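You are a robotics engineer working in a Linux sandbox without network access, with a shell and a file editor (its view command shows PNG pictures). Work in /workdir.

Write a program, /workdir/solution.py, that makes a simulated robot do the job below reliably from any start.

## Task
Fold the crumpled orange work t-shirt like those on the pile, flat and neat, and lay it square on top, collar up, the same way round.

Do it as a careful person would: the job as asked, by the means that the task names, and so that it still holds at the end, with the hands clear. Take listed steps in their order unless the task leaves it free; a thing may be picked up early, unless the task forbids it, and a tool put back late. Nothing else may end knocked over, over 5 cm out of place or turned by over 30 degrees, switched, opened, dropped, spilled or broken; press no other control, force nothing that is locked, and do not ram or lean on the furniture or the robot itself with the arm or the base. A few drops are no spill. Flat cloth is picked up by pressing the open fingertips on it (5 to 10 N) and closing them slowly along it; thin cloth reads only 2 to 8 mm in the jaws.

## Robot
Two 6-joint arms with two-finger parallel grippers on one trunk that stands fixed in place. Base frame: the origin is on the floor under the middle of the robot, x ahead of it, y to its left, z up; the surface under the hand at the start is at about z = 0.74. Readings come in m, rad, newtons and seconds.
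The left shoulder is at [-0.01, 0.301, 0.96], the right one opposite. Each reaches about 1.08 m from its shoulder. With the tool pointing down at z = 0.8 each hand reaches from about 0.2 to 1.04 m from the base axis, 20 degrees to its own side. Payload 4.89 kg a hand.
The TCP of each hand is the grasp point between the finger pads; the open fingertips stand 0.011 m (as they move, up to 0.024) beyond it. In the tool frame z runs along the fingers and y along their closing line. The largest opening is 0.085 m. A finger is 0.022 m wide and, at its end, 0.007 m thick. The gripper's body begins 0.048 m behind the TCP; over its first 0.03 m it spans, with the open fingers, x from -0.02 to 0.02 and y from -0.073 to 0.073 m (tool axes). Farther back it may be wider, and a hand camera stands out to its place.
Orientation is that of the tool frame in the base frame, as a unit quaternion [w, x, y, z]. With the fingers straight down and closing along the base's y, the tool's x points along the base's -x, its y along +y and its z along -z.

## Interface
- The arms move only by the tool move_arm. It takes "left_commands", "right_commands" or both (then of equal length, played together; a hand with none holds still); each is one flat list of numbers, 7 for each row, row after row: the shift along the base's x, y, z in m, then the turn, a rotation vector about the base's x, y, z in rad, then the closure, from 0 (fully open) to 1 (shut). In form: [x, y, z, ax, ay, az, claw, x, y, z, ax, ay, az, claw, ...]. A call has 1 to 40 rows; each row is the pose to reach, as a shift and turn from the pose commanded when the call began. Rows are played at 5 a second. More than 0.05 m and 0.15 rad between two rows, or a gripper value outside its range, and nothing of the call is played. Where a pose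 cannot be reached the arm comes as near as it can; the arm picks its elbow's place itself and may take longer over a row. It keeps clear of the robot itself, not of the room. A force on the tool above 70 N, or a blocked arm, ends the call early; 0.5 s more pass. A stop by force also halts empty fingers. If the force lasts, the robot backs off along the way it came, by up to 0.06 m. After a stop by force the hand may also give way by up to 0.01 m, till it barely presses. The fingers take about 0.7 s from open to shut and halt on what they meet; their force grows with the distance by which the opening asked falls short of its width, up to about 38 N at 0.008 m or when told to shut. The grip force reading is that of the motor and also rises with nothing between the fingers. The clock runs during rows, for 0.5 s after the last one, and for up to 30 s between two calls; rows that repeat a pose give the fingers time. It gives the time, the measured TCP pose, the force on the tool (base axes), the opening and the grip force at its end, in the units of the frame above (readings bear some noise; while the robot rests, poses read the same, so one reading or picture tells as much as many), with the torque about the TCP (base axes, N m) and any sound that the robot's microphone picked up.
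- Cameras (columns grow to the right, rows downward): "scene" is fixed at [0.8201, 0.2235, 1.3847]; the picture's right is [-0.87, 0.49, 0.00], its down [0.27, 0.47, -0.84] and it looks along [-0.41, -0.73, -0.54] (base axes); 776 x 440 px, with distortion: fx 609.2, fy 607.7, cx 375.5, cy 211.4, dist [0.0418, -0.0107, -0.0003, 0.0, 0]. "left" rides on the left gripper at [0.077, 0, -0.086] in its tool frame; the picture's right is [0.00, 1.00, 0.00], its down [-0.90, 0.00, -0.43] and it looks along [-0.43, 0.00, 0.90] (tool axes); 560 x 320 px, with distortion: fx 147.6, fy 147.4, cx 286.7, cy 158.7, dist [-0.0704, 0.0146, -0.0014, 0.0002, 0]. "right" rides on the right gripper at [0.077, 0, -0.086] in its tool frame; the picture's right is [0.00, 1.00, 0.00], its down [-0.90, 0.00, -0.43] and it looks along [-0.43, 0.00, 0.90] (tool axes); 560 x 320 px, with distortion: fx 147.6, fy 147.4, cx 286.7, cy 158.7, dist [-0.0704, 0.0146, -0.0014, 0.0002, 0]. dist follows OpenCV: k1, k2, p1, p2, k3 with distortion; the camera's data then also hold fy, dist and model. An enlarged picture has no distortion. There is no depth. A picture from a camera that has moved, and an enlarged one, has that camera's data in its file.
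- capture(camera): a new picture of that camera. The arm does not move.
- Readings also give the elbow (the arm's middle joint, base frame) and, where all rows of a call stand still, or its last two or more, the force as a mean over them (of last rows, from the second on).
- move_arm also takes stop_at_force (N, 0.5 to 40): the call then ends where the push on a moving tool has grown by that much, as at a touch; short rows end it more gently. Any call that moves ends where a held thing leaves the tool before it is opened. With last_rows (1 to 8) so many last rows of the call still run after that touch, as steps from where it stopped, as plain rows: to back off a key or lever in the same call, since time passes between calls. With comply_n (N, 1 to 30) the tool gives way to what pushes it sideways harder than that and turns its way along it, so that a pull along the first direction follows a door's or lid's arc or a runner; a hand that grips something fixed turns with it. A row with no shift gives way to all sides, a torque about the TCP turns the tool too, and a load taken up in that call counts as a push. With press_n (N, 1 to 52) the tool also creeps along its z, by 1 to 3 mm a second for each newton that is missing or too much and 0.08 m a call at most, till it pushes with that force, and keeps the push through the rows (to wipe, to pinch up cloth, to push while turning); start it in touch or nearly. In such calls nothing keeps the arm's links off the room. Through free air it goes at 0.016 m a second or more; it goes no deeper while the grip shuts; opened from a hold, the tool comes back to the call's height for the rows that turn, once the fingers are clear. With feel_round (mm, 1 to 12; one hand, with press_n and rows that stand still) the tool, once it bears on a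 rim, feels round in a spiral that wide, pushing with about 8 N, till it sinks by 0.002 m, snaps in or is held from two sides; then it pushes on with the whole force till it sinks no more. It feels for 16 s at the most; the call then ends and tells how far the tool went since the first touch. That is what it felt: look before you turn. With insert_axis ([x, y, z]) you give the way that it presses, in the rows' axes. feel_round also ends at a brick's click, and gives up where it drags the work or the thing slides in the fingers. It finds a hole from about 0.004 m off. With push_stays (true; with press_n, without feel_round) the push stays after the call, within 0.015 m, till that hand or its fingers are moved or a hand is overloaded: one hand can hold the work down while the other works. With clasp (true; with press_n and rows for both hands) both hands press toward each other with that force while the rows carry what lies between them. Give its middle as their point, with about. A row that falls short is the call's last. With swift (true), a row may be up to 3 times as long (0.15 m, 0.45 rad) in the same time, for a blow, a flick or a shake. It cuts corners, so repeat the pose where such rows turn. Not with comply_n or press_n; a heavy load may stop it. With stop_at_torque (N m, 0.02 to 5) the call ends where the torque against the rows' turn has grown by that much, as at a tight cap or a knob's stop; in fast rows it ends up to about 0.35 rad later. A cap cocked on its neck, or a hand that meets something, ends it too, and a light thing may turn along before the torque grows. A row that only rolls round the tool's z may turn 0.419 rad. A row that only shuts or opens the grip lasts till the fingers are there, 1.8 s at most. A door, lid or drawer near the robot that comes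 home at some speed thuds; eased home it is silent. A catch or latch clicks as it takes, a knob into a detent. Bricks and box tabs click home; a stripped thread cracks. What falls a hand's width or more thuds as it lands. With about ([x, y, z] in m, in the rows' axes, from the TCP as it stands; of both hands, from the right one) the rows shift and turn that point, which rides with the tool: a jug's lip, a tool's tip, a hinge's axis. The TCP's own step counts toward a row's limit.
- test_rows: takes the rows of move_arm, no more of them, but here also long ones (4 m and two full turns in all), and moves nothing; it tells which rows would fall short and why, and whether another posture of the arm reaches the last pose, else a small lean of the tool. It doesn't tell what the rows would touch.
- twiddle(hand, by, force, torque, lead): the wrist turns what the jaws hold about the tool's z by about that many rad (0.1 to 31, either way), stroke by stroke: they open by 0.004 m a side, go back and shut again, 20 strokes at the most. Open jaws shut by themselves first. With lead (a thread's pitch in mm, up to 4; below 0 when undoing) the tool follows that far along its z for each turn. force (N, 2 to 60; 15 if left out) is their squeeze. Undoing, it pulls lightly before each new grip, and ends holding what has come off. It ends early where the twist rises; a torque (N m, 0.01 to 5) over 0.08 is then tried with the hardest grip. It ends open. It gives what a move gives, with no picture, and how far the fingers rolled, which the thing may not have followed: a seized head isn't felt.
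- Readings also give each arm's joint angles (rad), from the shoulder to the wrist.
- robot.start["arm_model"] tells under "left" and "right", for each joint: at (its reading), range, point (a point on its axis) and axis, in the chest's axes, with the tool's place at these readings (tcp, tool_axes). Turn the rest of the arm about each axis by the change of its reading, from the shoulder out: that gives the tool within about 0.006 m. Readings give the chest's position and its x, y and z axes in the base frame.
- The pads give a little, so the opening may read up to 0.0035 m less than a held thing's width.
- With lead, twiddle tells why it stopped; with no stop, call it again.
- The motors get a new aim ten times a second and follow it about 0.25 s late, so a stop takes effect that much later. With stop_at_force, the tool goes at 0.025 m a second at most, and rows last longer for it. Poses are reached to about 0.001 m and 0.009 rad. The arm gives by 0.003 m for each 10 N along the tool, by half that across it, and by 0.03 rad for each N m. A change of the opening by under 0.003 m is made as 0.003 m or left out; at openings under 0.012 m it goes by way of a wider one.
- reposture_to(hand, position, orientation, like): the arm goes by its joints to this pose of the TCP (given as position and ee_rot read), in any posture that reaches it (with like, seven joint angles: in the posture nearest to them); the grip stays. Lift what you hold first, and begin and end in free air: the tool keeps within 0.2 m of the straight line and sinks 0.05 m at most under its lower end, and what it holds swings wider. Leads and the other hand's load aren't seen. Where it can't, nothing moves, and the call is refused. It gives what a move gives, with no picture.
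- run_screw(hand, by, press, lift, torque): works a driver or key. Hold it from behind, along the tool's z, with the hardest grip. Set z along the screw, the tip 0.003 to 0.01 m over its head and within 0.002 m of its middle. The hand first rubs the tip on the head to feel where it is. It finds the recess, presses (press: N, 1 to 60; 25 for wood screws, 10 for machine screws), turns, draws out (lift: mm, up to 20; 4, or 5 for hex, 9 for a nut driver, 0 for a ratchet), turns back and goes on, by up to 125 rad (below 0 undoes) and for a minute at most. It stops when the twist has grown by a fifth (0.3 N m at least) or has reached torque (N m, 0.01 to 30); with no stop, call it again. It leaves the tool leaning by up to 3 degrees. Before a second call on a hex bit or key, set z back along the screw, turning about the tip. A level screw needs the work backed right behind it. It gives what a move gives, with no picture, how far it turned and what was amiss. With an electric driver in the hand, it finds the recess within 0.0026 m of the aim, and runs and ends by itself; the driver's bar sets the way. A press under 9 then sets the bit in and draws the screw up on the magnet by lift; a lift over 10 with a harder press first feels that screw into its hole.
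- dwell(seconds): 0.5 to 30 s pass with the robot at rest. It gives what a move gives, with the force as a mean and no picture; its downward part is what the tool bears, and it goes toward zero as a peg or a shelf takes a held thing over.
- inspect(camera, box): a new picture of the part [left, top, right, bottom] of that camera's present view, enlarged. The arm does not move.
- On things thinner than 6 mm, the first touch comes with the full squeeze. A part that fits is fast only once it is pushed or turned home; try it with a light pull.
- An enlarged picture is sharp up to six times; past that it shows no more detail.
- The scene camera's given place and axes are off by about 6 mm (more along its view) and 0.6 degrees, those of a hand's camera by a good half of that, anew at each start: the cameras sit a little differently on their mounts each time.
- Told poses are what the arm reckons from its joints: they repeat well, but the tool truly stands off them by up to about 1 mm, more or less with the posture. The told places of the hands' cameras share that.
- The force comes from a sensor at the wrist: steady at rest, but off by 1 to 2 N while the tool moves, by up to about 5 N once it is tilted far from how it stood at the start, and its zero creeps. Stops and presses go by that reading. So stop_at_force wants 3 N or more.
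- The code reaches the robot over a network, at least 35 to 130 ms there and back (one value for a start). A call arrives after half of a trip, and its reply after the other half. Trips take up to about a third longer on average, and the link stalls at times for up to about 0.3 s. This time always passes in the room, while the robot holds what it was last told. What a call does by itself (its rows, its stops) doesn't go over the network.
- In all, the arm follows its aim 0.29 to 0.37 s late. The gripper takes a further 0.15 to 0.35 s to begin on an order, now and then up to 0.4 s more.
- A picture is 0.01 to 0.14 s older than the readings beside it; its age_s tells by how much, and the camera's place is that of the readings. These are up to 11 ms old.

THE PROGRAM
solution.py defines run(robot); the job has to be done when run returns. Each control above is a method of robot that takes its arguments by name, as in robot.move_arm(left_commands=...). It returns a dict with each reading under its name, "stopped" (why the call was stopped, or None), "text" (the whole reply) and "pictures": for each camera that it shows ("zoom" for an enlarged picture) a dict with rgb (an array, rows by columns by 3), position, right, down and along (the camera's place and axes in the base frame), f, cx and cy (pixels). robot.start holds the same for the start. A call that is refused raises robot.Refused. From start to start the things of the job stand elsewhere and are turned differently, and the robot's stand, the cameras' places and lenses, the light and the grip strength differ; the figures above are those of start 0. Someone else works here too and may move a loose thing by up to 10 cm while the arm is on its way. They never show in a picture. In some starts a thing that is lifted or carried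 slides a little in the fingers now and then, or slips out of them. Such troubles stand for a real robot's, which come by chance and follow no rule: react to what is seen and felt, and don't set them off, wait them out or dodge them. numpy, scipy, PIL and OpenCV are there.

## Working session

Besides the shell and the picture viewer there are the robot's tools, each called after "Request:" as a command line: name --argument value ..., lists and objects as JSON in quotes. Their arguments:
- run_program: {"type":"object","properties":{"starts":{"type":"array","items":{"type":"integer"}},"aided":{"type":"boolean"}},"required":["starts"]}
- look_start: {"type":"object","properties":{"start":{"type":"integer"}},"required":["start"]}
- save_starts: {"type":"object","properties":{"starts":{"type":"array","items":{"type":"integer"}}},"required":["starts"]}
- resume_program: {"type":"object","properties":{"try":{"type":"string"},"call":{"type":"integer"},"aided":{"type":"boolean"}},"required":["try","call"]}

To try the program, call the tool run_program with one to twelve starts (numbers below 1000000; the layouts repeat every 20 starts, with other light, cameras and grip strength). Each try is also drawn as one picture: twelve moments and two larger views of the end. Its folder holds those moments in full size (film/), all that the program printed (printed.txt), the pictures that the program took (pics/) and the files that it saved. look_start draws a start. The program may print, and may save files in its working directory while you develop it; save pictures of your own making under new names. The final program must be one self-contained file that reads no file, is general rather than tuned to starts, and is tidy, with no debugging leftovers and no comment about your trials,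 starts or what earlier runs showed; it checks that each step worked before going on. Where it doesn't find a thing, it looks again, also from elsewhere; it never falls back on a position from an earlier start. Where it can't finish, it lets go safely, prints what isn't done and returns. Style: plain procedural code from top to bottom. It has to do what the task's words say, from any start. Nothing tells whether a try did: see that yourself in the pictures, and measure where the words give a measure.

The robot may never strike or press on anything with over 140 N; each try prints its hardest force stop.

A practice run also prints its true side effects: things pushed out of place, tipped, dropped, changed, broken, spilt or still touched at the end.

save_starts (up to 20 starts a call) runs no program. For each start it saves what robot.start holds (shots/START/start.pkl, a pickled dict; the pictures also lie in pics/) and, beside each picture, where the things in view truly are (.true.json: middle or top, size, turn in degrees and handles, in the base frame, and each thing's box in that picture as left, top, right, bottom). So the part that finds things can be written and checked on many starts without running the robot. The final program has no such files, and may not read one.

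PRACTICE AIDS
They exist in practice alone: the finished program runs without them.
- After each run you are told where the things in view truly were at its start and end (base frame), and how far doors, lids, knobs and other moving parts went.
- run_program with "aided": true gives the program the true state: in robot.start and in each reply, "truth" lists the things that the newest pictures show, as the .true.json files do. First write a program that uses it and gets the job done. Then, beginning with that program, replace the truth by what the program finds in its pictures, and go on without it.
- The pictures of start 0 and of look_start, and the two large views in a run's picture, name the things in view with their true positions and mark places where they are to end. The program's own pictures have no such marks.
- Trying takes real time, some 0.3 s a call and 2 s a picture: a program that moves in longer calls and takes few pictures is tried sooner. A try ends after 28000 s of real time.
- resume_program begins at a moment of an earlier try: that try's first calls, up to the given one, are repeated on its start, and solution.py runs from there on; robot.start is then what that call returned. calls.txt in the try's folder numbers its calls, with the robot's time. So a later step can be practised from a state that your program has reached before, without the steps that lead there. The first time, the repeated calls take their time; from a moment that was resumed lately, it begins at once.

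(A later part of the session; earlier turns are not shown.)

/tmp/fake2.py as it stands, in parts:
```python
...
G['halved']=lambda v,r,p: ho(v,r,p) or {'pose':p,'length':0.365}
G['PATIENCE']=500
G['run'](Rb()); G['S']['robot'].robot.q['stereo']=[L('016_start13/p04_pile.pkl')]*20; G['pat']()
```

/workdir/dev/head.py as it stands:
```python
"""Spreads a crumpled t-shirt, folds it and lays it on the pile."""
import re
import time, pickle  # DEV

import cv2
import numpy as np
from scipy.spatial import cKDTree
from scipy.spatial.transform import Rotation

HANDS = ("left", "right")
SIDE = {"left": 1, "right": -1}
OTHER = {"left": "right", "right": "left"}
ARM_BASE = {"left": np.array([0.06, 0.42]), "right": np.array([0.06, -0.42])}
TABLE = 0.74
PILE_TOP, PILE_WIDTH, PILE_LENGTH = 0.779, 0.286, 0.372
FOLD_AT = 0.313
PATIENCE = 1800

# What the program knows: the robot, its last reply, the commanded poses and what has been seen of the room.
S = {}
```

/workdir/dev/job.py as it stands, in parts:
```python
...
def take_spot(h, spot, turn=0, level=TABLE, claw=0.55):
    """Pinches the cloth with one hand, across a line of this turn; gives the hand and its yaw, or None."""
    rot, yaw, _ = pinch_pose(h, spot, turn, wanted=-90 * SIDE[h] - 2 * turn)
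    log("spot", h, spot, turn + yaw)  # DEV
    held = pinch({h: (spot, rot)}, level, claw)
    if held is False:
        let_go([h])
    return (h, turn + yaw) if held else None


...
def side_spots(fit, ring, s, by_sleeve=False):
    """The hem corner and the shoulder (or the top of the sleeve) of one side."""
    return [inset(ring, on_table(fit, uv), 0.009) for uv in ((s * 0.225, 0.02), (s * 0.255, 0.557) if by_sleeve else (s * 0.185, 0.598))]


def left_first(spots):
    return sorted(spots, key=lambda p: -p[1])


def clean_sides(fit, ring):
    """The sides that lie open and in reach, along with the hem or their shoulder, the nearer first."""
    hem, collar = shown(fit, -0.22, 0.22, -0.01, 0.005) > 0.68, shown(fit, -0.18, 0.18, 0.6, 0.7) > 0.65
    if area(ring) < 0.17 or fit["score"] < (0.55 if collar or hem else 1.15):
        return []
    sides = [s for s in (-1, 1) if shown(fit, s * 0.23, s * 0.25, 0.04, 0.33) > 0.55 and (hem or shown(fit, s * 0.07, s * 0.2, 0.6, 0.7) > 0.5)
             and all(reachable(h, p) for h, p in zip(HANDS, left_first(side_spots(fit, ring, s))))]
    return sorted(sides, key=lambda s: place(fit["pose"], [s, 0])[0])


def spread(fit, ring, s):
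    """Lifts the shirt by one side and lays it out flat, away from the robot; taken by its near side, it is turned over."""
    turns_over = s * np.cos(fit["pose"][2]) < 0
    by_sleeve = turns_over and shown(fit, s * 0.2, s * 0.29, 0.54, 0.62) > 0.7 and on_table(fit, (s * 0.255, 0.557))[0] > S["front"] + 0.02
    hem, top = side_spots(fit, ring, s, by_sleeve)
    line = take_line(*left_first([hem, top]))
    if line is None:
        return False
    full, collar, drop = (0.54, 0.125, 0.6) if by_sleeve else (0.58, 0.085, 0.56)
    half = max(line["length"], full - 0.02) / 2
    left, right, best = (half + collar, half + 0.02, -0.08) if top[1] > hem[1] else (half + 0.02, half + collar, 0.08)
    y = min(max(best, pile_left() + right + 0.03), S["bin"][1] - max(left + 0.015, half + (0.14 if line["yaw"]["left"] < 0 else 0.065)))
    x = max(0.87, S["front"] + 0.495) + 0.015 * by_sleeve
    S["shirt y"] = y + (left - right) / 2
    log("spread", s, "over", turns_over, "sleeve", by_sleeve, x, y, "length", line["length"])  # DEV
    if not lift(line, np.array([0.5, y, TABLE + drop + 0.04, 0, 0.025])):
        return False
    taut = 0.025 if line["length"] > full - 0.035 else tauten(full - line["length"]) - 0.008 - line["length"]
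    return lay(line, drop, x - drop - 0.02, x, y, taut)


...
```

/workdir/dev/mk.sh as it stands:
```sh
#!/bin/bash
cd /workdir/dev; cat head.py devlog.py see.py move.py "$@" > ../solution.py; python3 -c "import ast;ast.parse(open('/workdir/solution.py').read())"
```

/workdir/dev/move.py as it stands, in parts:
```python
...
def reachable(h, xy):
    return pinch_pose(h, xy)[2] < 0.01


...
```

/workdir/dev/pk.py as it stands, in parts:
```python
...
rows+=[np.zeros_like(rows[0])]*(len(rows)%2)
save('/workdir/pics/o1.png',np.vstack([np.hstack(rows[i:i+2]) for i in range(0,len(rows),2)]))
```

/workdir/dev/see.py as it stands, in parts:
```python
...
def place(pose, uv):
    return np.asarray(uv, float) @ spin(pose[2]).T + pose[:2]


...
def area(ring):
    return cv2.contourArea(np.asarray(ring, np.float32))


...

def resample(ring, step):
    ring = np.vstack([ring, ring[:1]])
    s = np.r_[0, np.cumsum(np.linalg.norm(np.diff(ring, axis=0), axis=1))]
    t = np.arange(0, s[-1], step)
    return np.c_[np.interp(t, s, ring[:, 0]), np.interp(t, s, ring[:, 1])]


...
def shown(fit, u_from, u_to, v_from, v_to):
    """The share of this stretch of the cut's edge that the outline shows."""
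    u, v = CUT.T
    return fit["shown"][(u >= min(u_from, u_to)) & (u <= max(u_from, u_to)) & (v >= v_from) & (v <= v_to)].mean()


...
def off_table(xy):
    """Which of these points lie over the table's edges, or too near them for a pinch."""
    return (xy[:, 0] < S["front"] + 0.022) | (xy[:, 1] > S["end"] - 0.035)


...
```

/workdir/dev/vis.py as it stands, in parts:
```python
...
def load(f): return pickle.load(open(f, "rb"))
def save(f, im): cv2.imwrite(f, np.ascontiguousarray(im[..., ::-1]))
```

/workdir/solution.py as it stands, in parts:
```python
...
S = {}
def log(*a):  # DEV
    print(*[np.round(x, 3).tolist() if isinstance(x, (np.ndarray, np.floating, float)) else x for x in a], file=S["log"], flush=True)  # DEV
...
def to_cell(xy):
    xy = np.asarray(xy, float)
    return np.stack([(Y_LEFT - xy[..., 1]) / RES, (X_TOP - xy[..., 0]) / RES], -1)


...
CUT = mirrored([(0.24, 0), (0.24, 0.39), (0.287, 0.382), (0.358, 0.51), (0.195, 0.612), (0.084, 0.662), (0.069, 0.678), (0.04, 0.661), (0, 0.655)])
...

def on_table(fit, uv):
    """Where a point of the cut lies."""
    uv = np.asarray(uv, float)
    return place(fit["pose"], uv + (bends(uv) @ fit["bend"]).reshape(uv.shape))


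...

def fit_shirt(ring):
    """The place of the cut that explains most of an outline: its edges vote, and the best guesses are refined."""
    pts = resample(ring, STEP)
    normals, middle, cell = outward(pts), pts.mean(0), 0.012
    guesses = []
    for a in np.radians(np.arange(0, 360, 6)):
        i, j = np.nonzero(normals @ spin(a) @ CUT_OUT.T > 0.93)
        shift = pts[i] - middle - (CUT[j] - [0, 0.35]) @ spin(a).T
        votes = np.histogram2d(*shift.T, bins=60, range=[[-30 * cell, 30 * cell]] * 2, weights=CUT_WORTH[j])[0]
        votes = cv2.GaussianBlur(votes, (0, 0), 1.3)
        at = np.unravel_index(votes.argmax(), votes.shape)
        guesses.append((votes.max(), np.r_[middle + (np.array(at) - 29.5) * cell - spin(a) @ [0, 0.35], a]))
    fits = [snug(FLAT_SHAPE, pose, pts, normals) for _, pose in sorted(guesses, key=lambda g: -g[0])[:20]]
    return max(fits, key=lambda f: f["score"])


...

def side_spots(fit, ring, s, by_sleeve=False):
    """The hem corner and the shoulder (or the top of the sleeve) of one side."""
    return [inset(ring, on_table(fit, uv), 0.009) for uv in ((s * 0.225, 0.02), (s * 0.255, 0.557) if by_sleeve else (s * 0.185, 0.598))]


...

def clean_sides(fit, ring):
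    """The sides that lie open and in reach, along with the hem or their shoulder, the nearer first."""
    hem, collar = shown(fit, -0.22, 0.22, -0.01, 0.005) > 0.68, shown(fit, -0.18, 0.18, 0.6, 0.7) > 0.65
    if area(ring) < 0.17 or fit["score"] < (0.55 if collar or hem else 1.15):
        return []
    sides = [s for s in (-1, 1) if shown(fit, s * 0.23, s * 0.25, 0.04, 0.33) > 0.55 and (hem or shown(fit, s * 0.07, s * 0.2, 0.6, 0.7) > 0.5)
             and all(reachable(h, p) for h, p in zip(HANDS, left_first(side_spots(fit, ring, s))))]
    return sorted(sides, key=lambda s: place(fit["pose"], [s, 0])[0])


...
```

```bash
cd /workdir/dev; cat > t_v5.py <<'E'
import glob,re,os,pickle,sys
from vis import *
G={}; exec(open('/workdir/solution.py').read(),G); S=G['S']; S['n']=0
G['log']=lambda *a: print('     ',*[np.round(x, 3).tolist() if isinstance(x, (np.ndarray, np.floating, float)) else x for x in a])
for d in sorted(sum([glob.glob(f'/workdir/runs/{a}*') for a in sys.argv[1].split(',')],[])):
    L=open(d+'/log.txt').read(); fs=sorted(glob.glob(d+'/p[0-9]*_*.pkl'))
    pic=load([f for f in fs if 'survey' in f][-1]); S['pile']=G['pile_in'](pic); S['front'],S['end'],S['bin']=G['room_in'](pic)
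    print(d[-11:],'end',round(S['end'],3),'true',round(S['pile'][1]+1.274,3),'shade',round(float(G['pile_shade'](pic)),3))
    for m in re.finditer(r'PACKET (\d+) (\[.*?\])',L):
        n=int(m[1]); S['pile']=np.array(eval(m[2])); hp=np.array(eval(re.findall(r'half (\[.*?\])',L[:m.start()])[-1]))
        num=lambda f:int(os.path.basename(f)[1:3])
        half=[f for f in fs if 'shirt' in f and num(f)<n][-1]; S['pile shade']=G['pile_shade'](load([f for f in fs if 'pile' in f and num(f)<n][-1]))
        view,rings=G['cloth_in'](load(half)); h=G['halved'](view,rings[0],hp)
        pk=load(glob.glob(d+f'/p{n:02d}_*.pkl')[0])
        print('   =>',bool(h),round(float(S['pile shade']),3),round(float(G['pile_shade'](pk)),3),G['faults'](*G['on_pile'](pk),0.004))
E
python3 t_v5.py 020,021 | cut -c1-250
```

```text
020_start40 end 0.356 true 0.347 shade 0.259
      half [0.366, 0.2, -1.548] creases 1.88 length 0.368 rough 0.001 sides 0.242 -0.176 drop 0.034 collar 1.0 [0.001, 0.13] print [0.011, 0.173]
      PACKET 0 [0.619, -0.233, -1.508] creases 0.76 level [0.002, 0.004, 0.004, 0.01] min [-0.008, -0.002, -0.0, 0.013] far [0.003, 0.006, 0.017, -0.0] collar 0.001 0.14 print 28.96 [0.016, -0.004]
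   => True 0.209 0.261 []
020_start41 end 0.928 true 1.002 shade 0.184
      half [0.403, 0.226, -1.582] creases 1.36 length 0.368 rough 0.001 sides 0.254 -0.226 drop 0.029 collar 1.0 [0.003, 0.154] print [0.011, 0.171]
      PACKET 0 [0.569, -0.272, -1.552] creases 0.0 level [0.01, -0.001, 0.014, 0.005] min [0.007, -0.005, 0.011, 0.004] far [0.013, 0.001, 0.019, -0.006] collar 0.005 0.148 print 29.52 [0.011, -0.008]
   => True 0.175 0.217 []
020_start42 end 0.806 true 0.796 shade 0.222
020_start43 end 0.694 true 0.695 shade 0.215
      half [0.4, 0.152, -1.563] creases 0.0 length 0.375 rough 0.001 sides 0.242 -0.24 drop 0.032 collar 1.0 [-0.001, 0.148] print [-0.004, 0.174]
      PACKET 0 [0.468, -0.34, -1.519] creases 0.48 level [0.006, 0.005, -0.002, 0.005] min [0.003, -0.001, -0.005, 0.007] far [0.008, 0.013, 0.004, -0.006] collar 0.017 0.146 print 27.16 [0.013, -0.001]
   => True 0.21 0.25 []
020_start44 end 0.862 true 0.994 shade 0.221
020_start45 end 0.844 true 0.9 shade 0.177
      half [0.408, 0.137, -1.514] creases 11.24 length 0.382 rough 0.002 sides 0.22 -0.246 drop 0.043 collar 1.0 [-0.001, 0.114] print [0.014, 0.186]
      PACKET 0 [0.467, -0.335, -1.535] creases 4.16 level [0.014, 0.008, 0.007, 0.009] min [-0.0, -0.001, -0.007, -0.002] far [0.016, 0.016, 0.02, 0.001] collar 0.006 0.126 print 25.04 [0.016, -0.006]
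   => False 0.17 0.214 ['its size is off']
020_start47 end 0.856 true 0.852 shade 0.201
      half [0.405, 0.188, -1.563] creases 0.0 length 0.37 rough 0.001 sides 0.241 -0.233 drop 0.038 collar 1.0 [0.0, 0.154] print [0.005, 0.169]
      PACKET 0 [0.523, -0.297, -1.512] creases 0.8 level [0.01, -0.002, -0.008, 0.011] min [0.003, -0.005, -0.012, 0.013] far [0.011, 0.001, -0.005, -0.0] collar 0.007 0.146 print 29.52 [0.009, -0.001]
   => True 0.193 0.238 []
020_start50 end 0.81 true 0.803 shade 0.215
      half [0.515, 0.338, -1.559] creases 0.0 length 0.38 rough 0.001 sides 0.219 -0.255 drop 0.029 collar 1.0 [-0.002, 0.154] print [-0.012, 0.174]
      PACKET 0 [0.77, -0.057, -1.538] creases 0.44 level [0.002, -0.007, -0.0, -0.003] min [-0.017, -0.019, -0.003, -0.001] far [0.003, 0.004, 0.003, -0.01] collar -0.02 0.178 print 28.52 [-0.023, 0.006]
   => True 0.201 0.242 []
020_start51 end 0.808 true 0.803 shade 0.222
      half [0.417, 0.191, -1.567] creases 0.0 length 0.367 rough 0.001 sides 0.217 -0.257 drop 0.028 collar 1.0 [-0.002, 0.152] print [-0.012, 0.164]
      PACKET 0 [0.568, -0.265, -1.5] creases 1.2 level [0.004, -0.0, 0.003, -0.006] min [0.001, -0.004, -0.002, -0.005] far [0.005, 0.005, 0.008, -0.008] collar 0.003 0.147 print 31.0 [-0.007, -0.019]
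   => True 0.211 0.256 []
020_start52 end 0.6 true 0.592 shade 0.214
      half [0.312, 0.163, -1.589] creases 0.0 length 0.376 rough 0.001 sides 0.245 -0.231 drop 0.033 collar 1.0 [0.003, 0.148] print [-0.005, 0.174]
      PACKET 0 [0.565, -0.276, -1.511] creases 1.48 level [-0.003, 0.008, 0.029, 0.002] min [-0.005, 0.005, 0.012, 0.003] far [-0.001, 0.009, 0.059, -0.007] collar -0.0 0.146 print 25.84 [0.007, -0.007]
   => True 0.199 0.245 ['its size is off', "its edges are off the pile's", 'something sticks out']
020_start54 end 0.87 true 0.851 shade 0.197
      half [0.404, 0.238, -1.546] creases 2.48 length 0.374 rough 0.001 sides 0.238 -0.252 drop 0.034 collar 1.0 [-0.003, 0.144] print [0.012, 0.174]
      PACKET 0 [0.613, -0.229, -1.524] creases 1.88 level [0.012, 0.006, 0.003, 0.004] min [0.005, 0.003, 0.0, 0.005] far [0.014, 0.008, 0.006, -0.007] collar -0.001 0.142 print 28.96 [0.015, -0.013]
   => True 0.192 0.234 []
020_start59 end 0.53 true 0.547 shade 0.215
021_start60 end 0.37 true 0.342 shade 0.204
021_start61 end 0.922 true 0.997 shade 0.21
      half [0.402, 0.227, -1.56] creases 1.32 length 0.355 rough 0.001 sides 0.254 -0.23 drop 0.031 collar 1.0 [0.0, 0.154] print [0.012, 0.155]
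      PACKET 0 [0.571, -0.275, -1.558] creases 0.0 level [0.01, 0.005, -0.012, 0.005] min [0.008, 0.002, -0.019, 0.002] far [0.012, 0.012, -0.007, -0.006] collar 0.009 0.14 print 29.88 [0.014, -0.012]
   => True 0.197 0.242 []
021_start62 end 0.792 true 0.799 shade 0.192
      half [0.42, 0.255, -1.56] creases 0.0 length 0.366 rough 0.001 sides 0.238 -0.243 drop 0.031 collar 1.0 [-0.003, 0.152] print [0.005, 0.162]
      PACKET 0 [0.668, -0.18, -1.528] creases 0.24 level [0.007, 0.016, -0.01, 0.004] min [0.003, 0.012, -0.011, 0.0] far [0.008, 0.017, -0.006, -0.008] collar 0.018 0.146 print 28.4 [0.032, -0.007]
   => True 0.177 0.224 ['its size is off']
021_start63 end 0.684 true 0.692 shade 0.203
      half [0.398, 0.141, -1.571] creases 0.0 length 0.374 rough 0.0 sides 0.243 -0.249 drop 0.034 collar 1.0 [0.0, 0.15] print [-0.006, 0.169]
      PACKET 0 [0.469, -0.344, -1.512] creases 3.16 level [0.003, 0.018, -0.008, 0.002] min [-0.001, 0.014, -0.01, 0.002] far [0.005, 0.02, -0.003, -0.01] collar 0.013 0.148 print 24.16 [0.019, -0.003]
   => True 0.193 0.239 ['its size is off']
021_start64 end 0.892 true 0.999 shade 0.219
      half [0.411, 0.206, -1.55] creases 0.0 length 0.365 rough 0.001 sides 0.239 -0.241 drop 0.033 collar 1.0 [-0.0, 0.152] print [0.005, 0.164]
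      PACKET 0 [0.474, -0.272, -1.557] creases 0.0 level [0.006, 0.003, 0.006, 0.002] min [-0.007, -0.005, 0.001, 0.005] far [0.007, 0.003, 0.012, -0.005] collar 0.007 0.146 print 29.16 [0.009, -0.012]
   => True 0.207 0.255 []
021_start66 end 0.812 true 0.799 shade 0.188
      half [0.407, 0.159, -1.564] creases 7.12 length 0.359 rough 0.001 sides 0.243 -0.217 drop 0.031 collar 1.0 [-0.004, 0.122] print [0.04, 0.174]
      PACKET 0 [0.464, -0.338, -1.511] creases 2.76 level [0.005, 0.001, 0.006, 0.008] min [-0.01, -0.006, -0.002, 0.006] far [0.011, 0.005, 0.009, -0.004] collar 0.007 0.124 print 26.96 [0.044, -0.005]
   => False 0.183 0.216 ['its front does not show']
021_start68 end 0.908 true 0.901 shade 0.236
      half [0.417, 0.311, -1.565] creases 0.16 length 0.361 rough 0.001 sides 0.241 -0.237 drop 0.033 collar 1.0 [-0.003, 0.144] print [0.005, 0.156]
      PACKET 0 [0.664, -0.181, -1.512] creases 3.2 level [0.012, 0.011, -0.008, 0.005] min [0.01, 0.009, -0.01, 0.006] far [0.013, 0.015, -0.007, -0.006] collar 0.014 0.14 print 31.84 [0.023, -0.016]
   => True 0.227 0.273 ['its size is off']
021_start70 end 0.8 true 0.8 shade 0.217
      half [0.515, 0.334, -1.585] creases 7.68 length 0.358 rough 0.001 sides 0.217 -0.237 drop 0.033 collar 1.0 [-0.001, 0.148] print [-0.007, 0.155]
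      PACKET 0 [0.765, -0.068, -1.537] creases 1.92 level [0.01, 0.01, 0.002, -0.001] min [0.008, 0.008, -0.008, -0.003] far [0.011, 0.018, 0.004, -0.015] collar 0.007 0.144 print 25.6 [0.008, -0.016]
   => True 0.204 0.247 []
021_start72 end 0.614 true 0.597 shade 0.217
      half [0.308, 0.112, -1.564] creases 1.44 length 0.351 rough 0.001 sides 0.232 -0.274 drop 0.017 collar 0.971 [-0.007, 0.146] print [-0.018, 0.136]
      PACKET 0 [0.563, -0.274, -1.526] creases 3.32 level [-0.001, 0.003, 0.006, 0.0] min [-0.008, -0.006, -0.005, -0.008] far [0.0, 0.008, 0.01, -0.021] collar 0.001 0.084 print 33.76 [-0.016, -0.04]
   => False 0.196 0.244 ['its collar is not in the middle']
021_start73 end 0.89 true 0.893 shade 0.207
      half [0.414, 0.203, -1.547] creases 1.48 length 0.356 rough 0.001 sides 0.236 -0.246 drop 0.03 collar 1.0 [-0.001, 0.15] print [0.011, 0.158]
      PACKET 0 [0.566, -0.275, -1.495] creases 0.08 level [0.002, 0.012, 0.007, -0.004] min [-0.001, 0.007, -0.001, -0.005] far [0.003, 0.014, 0.011, -0.015] collar 0.004 0.146 print 27.16 [0.018, -0.016]
   => True 0.199 0.254 []
021_start76 end 0.8 true 0.793 shade 0.173
      half [0.405, 0.192, -1.579] creases 0.0 length 0.362 rough 0.001 sides 0.225 -0.251 drop 0.031 collar 1.0 [0.003, 0.156] print [-0.005, 0.158]
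      PACKET 0 [0.567, -0.274, -1.507] creases 0.0 level [0.003, 0.018, -0.007, -0.006] min [-0.001, 0.015, -0.009, -0.007] far [0.005, 0.019, -0.001, -0.014] collar 0.005 0.15 print 25.28 [0.019, -0.016]
   => True 0.161 0.201 ['its size is off']
021_start79 end 0.568 true 0.549 shade 0.234
```

```bash
cd /workdir/dev; cat > t_fit3.py <<'E'
import glob,re,os,pickle,sys
from vis import *
G={}; exec(open('/workdir/solution.py').read(),G); S=G['S']; S['n']=0; G['log']=lambda *a:0
globals().update({k:G[k] for k in ('to_cell','on_table','CUT')})
out=[]
for d in sorted(sum([glob.glob(f'/workdir/runs/{a}*') for a in sys.argv[1].split(',')],[])):
    L=open(d+'/log.txt').read(); fs=sorted(glob.glob(d+'/p[0-9]*_*.pkl'))
    pic=load([f for f in fs if 'survey' in f][-1]); S['pile']=G['pile_in'](pic); S['front'],S['end'],S['bin']=G['room_in'](pic)
    for m in re.finditer(r'fit (\d+) \[.*?\] score (\S+) area (\S+) print \S+ sides (.*)',L):
        if float(m[2])>1.25 or float(m[3])<0.1: continue
        view,rings=G['cloth_in'](load(glob.glob(d+f'/p{int(m[1]):02d}_*.pkl')[0])); ring=rings[0]
        fit=G['fit_shirt'](ring); sides=G['clean_sides'](fit,ring)
        im=np.clip(view,0,255).astype(np.uint8); P=lambda p: tuple(int(v) for v in to_cell(p))
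        if sides:
            cv2.polylines(im,[to_cell(on_table(fit,CUT)).astype(np.int32)],True,(0,0,255))
            for p in G['side_spots'](fit,ring,sides[0]): cv2.circle(im,P(p),7,(0,255,0) if m[4]=='[]' else (255,255,255),-1)
        cv2.circle(im,P(G['tip'](ring,np.array([1.,0]),0.4)),7,(0,0,0),2)
        c=to_cell((ring.min(0)+ring.max(0))/2).astype(int); im=np.pad(im,((200,200),(250,250),(0,0)))[c[1]+30:c[1]+370,c[0]+20:c[0]+480]
        im=cv2.resize(im,(299,221)); cv2.putText(im,f"{d[-2:]}:{m[1]} {fit['score']:.2f} {sides}",(2,14),0,0.5,(255,255,255)); out.append(im)
out+=[np.zeros_like(out[0])]*(-len(out)%6)
save('/workdir/pics/o1.png',np.vstack([np.hstack(out[i:i+6]) for i in range(0,len(out),6)]))
E
python3 t_fit3.py 020,021
```

```text
(no output)
```

View /workdir/pics/o1.png

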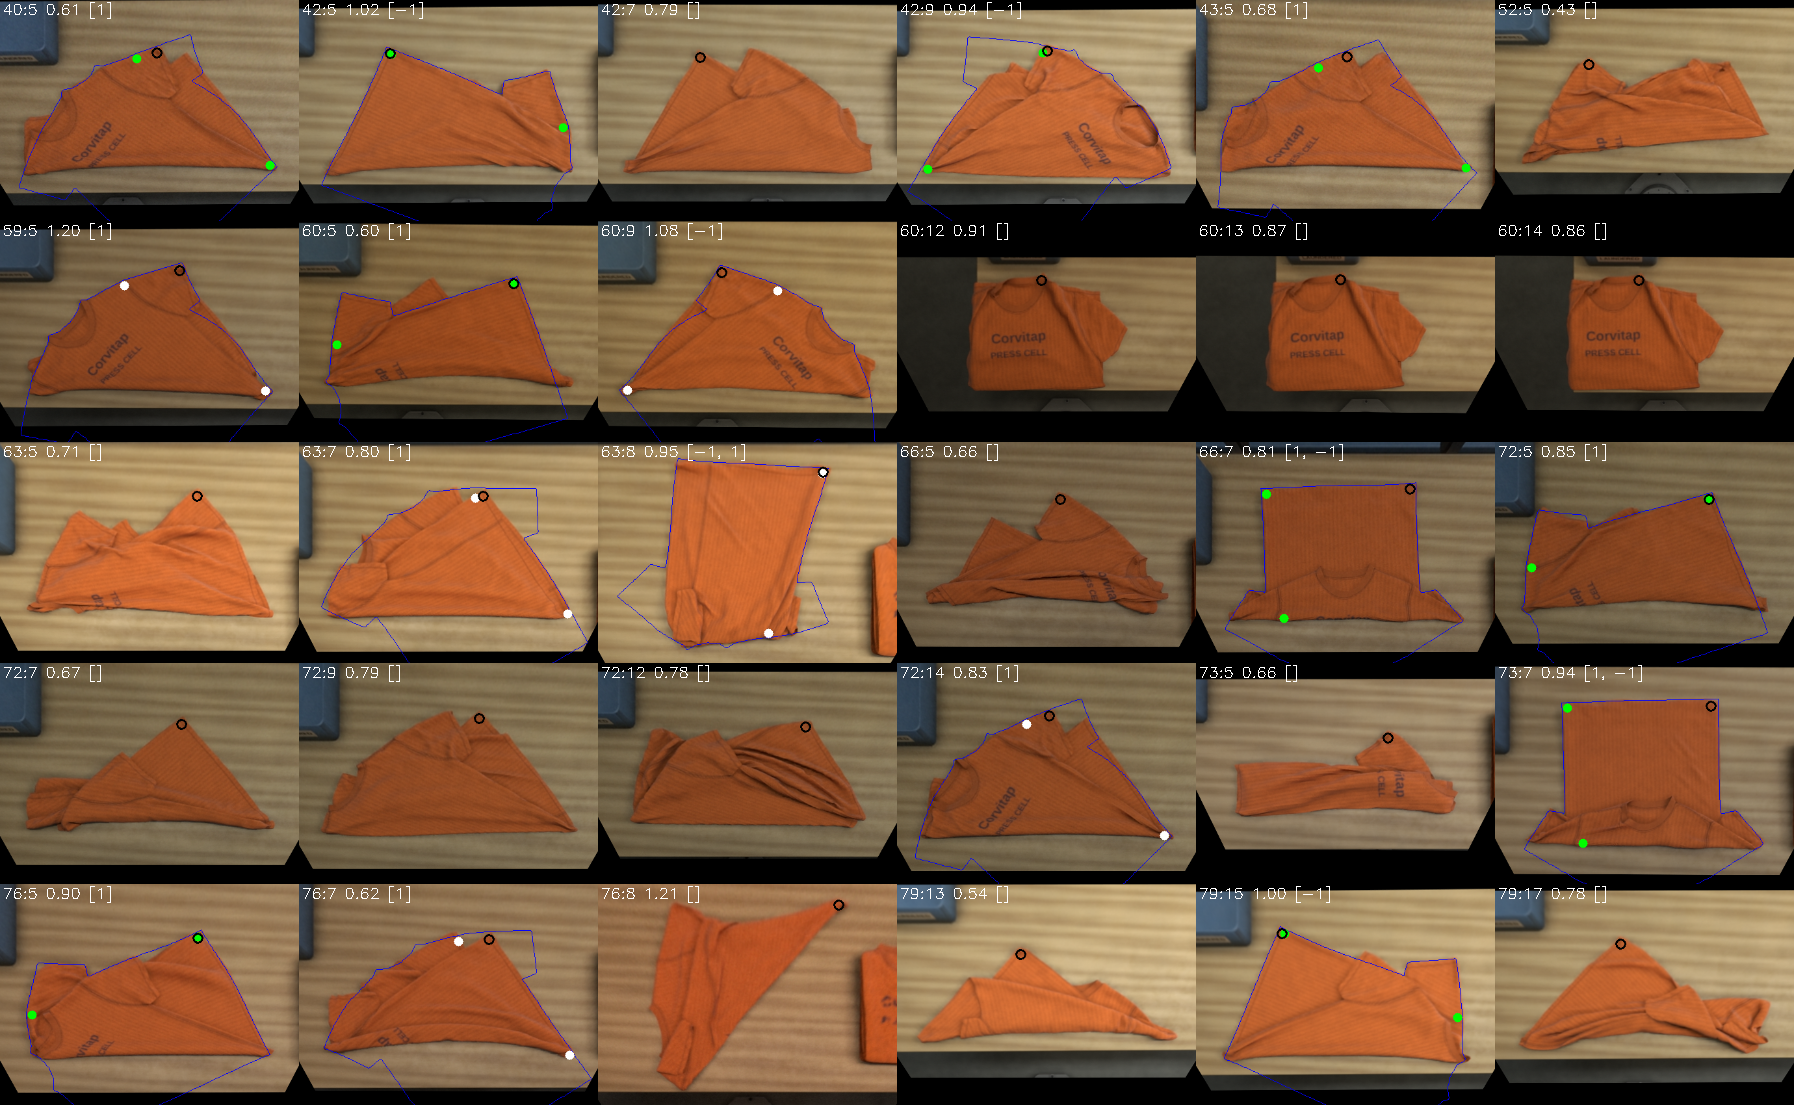

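```bash
cd /workdir/dev; cat > ed.py <<'E'
def sub(f,a,b):
    s=open(f).read(); assert s.count(a)==1,(f,a[:60],s.count(a)); open(f,'w').write(s.replace(a,b))
def between(f,a,b,new):
    s=open(f).read(); i=s.index(a); j=s.index(b,i) if b else len(s); open(f,'w').write(s[:i]+new+s[j:])
E
python3 - <<'E'
from ed import *
sub('see.py','S["end"] - 0.035','S["end"] - 0.05')
sub('see.py','''def resample(ring, step):''','''def within(ring, xy):
    return cv2.pointPolygonTest(np.asarray(ring, np.float32), (float(xy[0]), float(xy[1])), False) > 0


def resample(ring, step):''')
between('job.py','def clean_sides(','def spread(','''def clean_sides(fit, ring):
    """The sides that lie open and in reach, along with the hem or their shoulder, the nearer first."""
    hem, collar = shown(fit, -0.22, 0.22, -0.01, 0.005) > 0.68, shown(fit, -0.18, 0.18, 0.6, 0.7) > 0.65
    sides = []
    for s in (-1, 1):
        likely = (hem or collar) and within(ring, on_table(fit, (s * 0.27, 0.47)))
        lies_open = shown(fit, s * 0.23, s * 0.25, 0.04, 0.33) > 0.55 and (hem or shown(fit, s * 0.07, s * 0.2, 0.6, 0.7) > 0.5)
        if area(ring) > 0.17 and fit["score"] > (0.55 if likely else 1.15) and lies_open:
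            sides += [s] * all(reachable(h, p) for h, p in zip(HANDS, left_first(side_spots(fit, ring, s))))
    return sorted(sides, key=lambda s: place(fit["pose"], [s, 0])[0])


''')
sub('job.py','''    by_sleeve = turns_over and shown(fit, s * 0.2, s * 0.29, 0.54, 0.62) > 0.7 and on_table''','''    sleeve_shows, collar_shows = shown(fit, s * 0.2, s * 0.29, 0.54, 0.62) > 0.7, shown(fit, -0.18, 0.18, 0.6, 0.7) > 0.65
    by_sleeve = (turns_over or not collar_shows) and sleeve_shows and on_table''')
sub('job.py','wanted=-90 * SIDE[h] - 2 * turn)','wanted=-turn or -90 * SIDE[h])')
E
./mk.sh job.py; sed -i "s/side_spots'\](fit,ring,sides\[0\])/side_spots'](fit,ring,sides[0],G['shown'](fit,sides[0]*.2,sides[0]*.29,.54,.62)>.7 and G['shown'](fit,-.18,.18,.6,.7)<.65)/" t_fit3.py; python3 t_fit3.py 020,021; sed -i "s/G\['PATIENCE'\]=500/G['PATIENCE']=1000/; s/; G\['S'\]\['robot'\].robot.q.*$//" /tmp/fake2.py; cat >> /tmp/fake2.py <<'E'

S=G['S']; pk=L('021_start62/p14_pile.pkl'); S['robot'].robot.q['look_at_pile']=[pk]*9; S['robot'].robot.q['take_tail']*=3; S['pile']=np.array([0.668,-0.18,-1.528]); S['pile shade']=0.177; S['calls']=0
print(G['take_off_pile']())
E
python3 /tmp/fake2.py; grep -E "spot|AMISS" /tmp/log.txt | tail -8
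```

```text
Not done: the shirt is not folded.
spot left [0.733, 0.321] -90
spot right [0.457, 0.068] 90
spot left [0.433, 0.073] -90
spot left [0.733, 0.321] -90
spot right [0.457, 0.068] 90
spot left [0.421, 0.437] -90
spot right [0.445, -0.199] 90
spot right [0.742, -0.054] 0Traceback (most recent call last):
  File "/tmp/fake2.py", line 44, in <module>
    print(G['take_off_pile']())
          ~~~~~~~~~~~~~~~~~~^^
  File "<string>", line 1033, in take_off_pile
  File "<string>", line 805, in unravel
  File "<string>", line 785, in take_tail
  File "<string>", line 653, in look
  File "/tmp/fake2.py", line 34, in capture
    try: return {'pictures':{camera:s.nxt()}}
                                    ~~~~~^^
  File "/tmp/fake2.py", line 16, in nxt
    return s.q[f.f_code.co_name].pop(0) if f else None
           ~~~~~~~~~~~~~~~~~~~~~~~~~^^^
IndexError: pop from empty list
```

View /workdir/pics/o1.png

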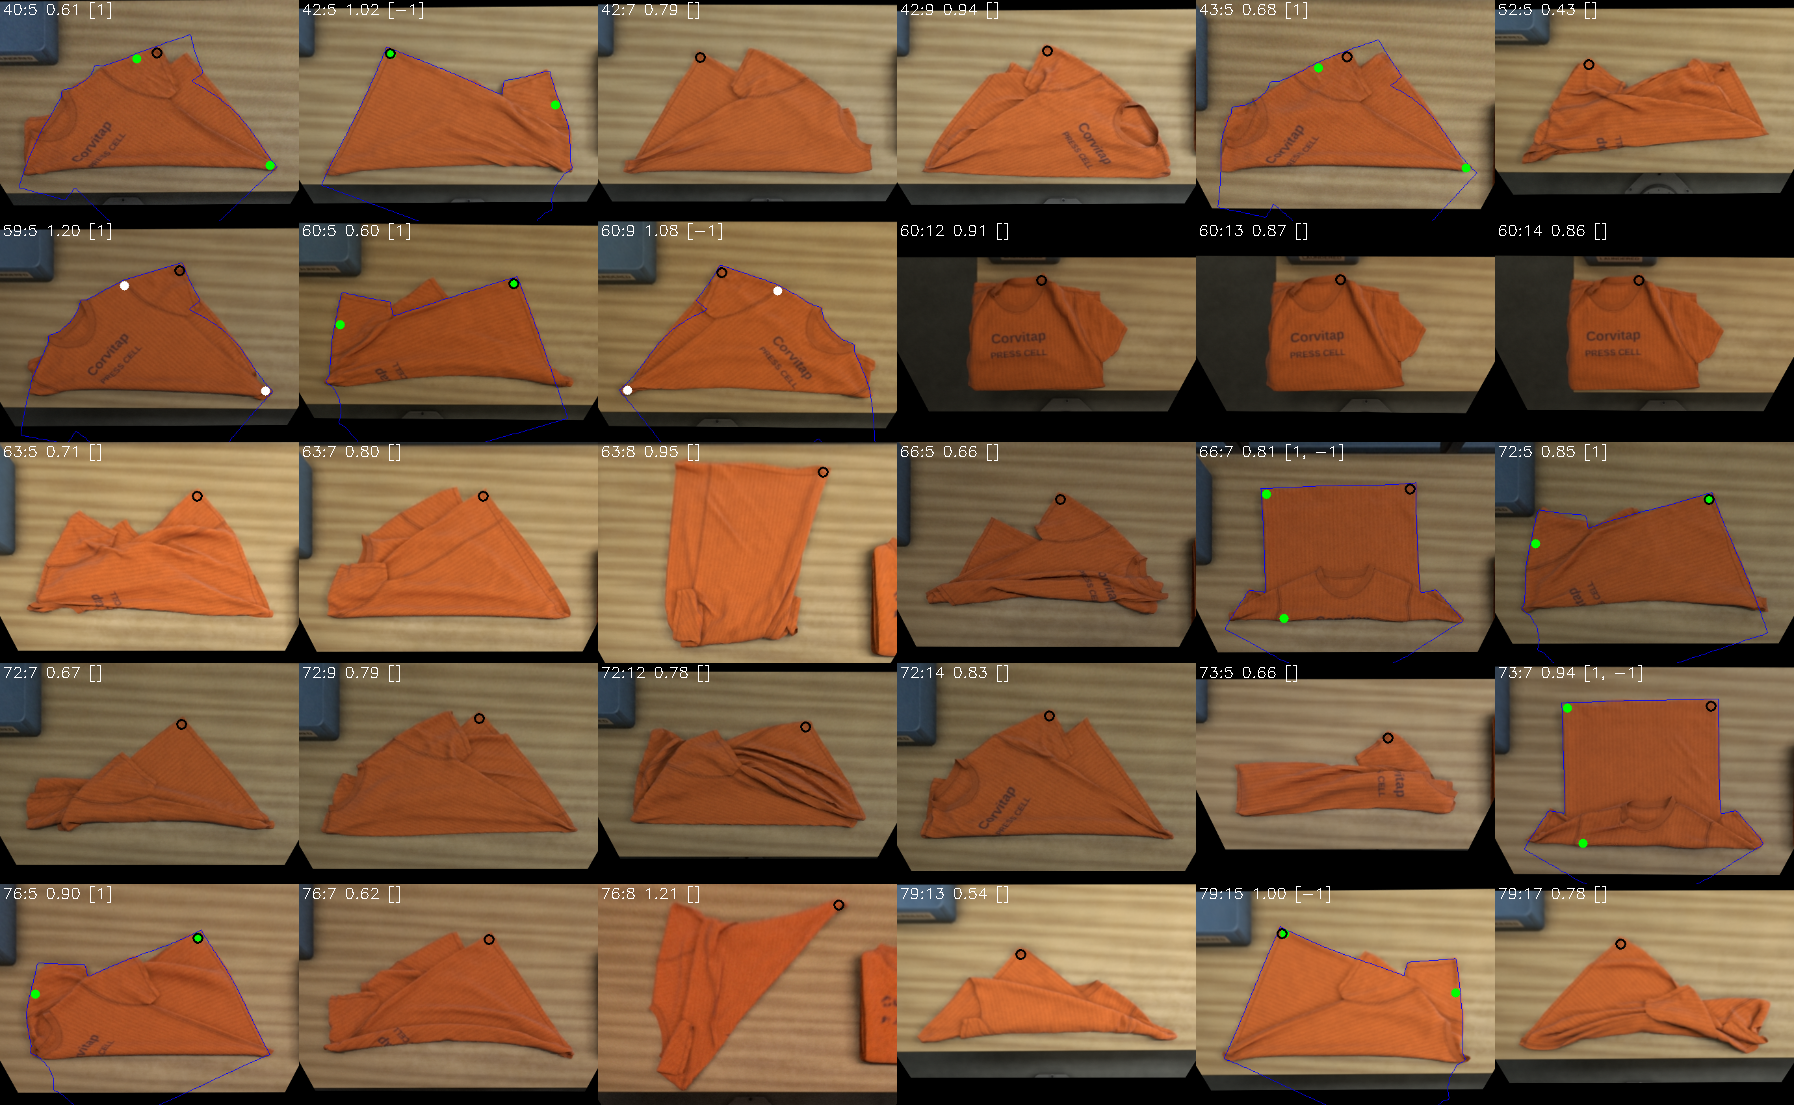

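```bash
cd /workdir/dev; sed -i 's/(s \* 0.27, 0.47)/(s * 0.26, 0.525)/' job.py; ./mk.sh job.py; sed -i 's/^        im=cv2.resize/        print(d[-2:],m[1],sides,end=" | "); im=cv2.resize/' t_fit3.py; python3 t_fit3.py 020,021; echo; sed -i "s/S\['robot'\].robot.q\['take_tail'\]\*=3/S['robot'].robot.q['take_tail']=[L('005_start11\/r1.pkl'),L('005_start11\/l3.pkl')]*9/" /tmp/fake2.py; python3 /tmp/fake2.py; grep -c AMISS /tmp/log.txt
```

```text
40 5 [] | 42 5 [-1] | 42 7 [] | 42 9 [] | 43 5 [1] | 52 5 [] | 59 5 [1] | 60 5 [1] | 60 9 [-1] | 60 12 [] | 60 13 [] | 60 14 [] | 63 5 [] | 63 7 [] | 63 8 [] | 66 5 [] | 66 7 [] | 72 5 [1] | 72 7 [] | 72 9 [] | 72 12 [] | 72 14 [1] | 73 5 [] | 73 7 [] | 76 5 [1] | 76 7 [] | 76 8 [] | 79 13 [] | 79 15 [-1] | 79 17 [] | 
Not done: the shirt is not folded.
True
2
```

```bash
cd /workdir/dev; python3 - <<'E'
from ed import *
sub('job.py','within(ring, on_table(fit, (s * 0.26, 0.525)))','any(within(ring, p) for p in on_table(fit, [(s * 0.27, 0.47), (s * 0.26, 0.525)]))')
E
./mk.sh job.py; python3 t_fit3.py 020,021; python3 /tmp/fake2.py
```

```text
40 5 [1] | 42 5 [-1] | 42 7 [] | 42 9 [] | 43 5 [1] | 52 5 [] | 59 5 [1] | 60 5 [1] | 60 9 [-1] | 60 12 [] | 60 13 [] | 60 14 [] | 63 5 [] | 63 7 [] | 63 8 [] | 66 5 [] | 66 7 [1, -1] | 72 5 [1] | 72 7 [] | 72 9 [] | 72 12 [] | 72 14 [1] | 73 5 [] | 73 7 [1, -1] | 76 5 [1] | 76 7 [] | 76 8 [] | 79 13 [] | 79 15 [-1] | 79 17 [] | Not done: the shirt is not folded.
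True
```

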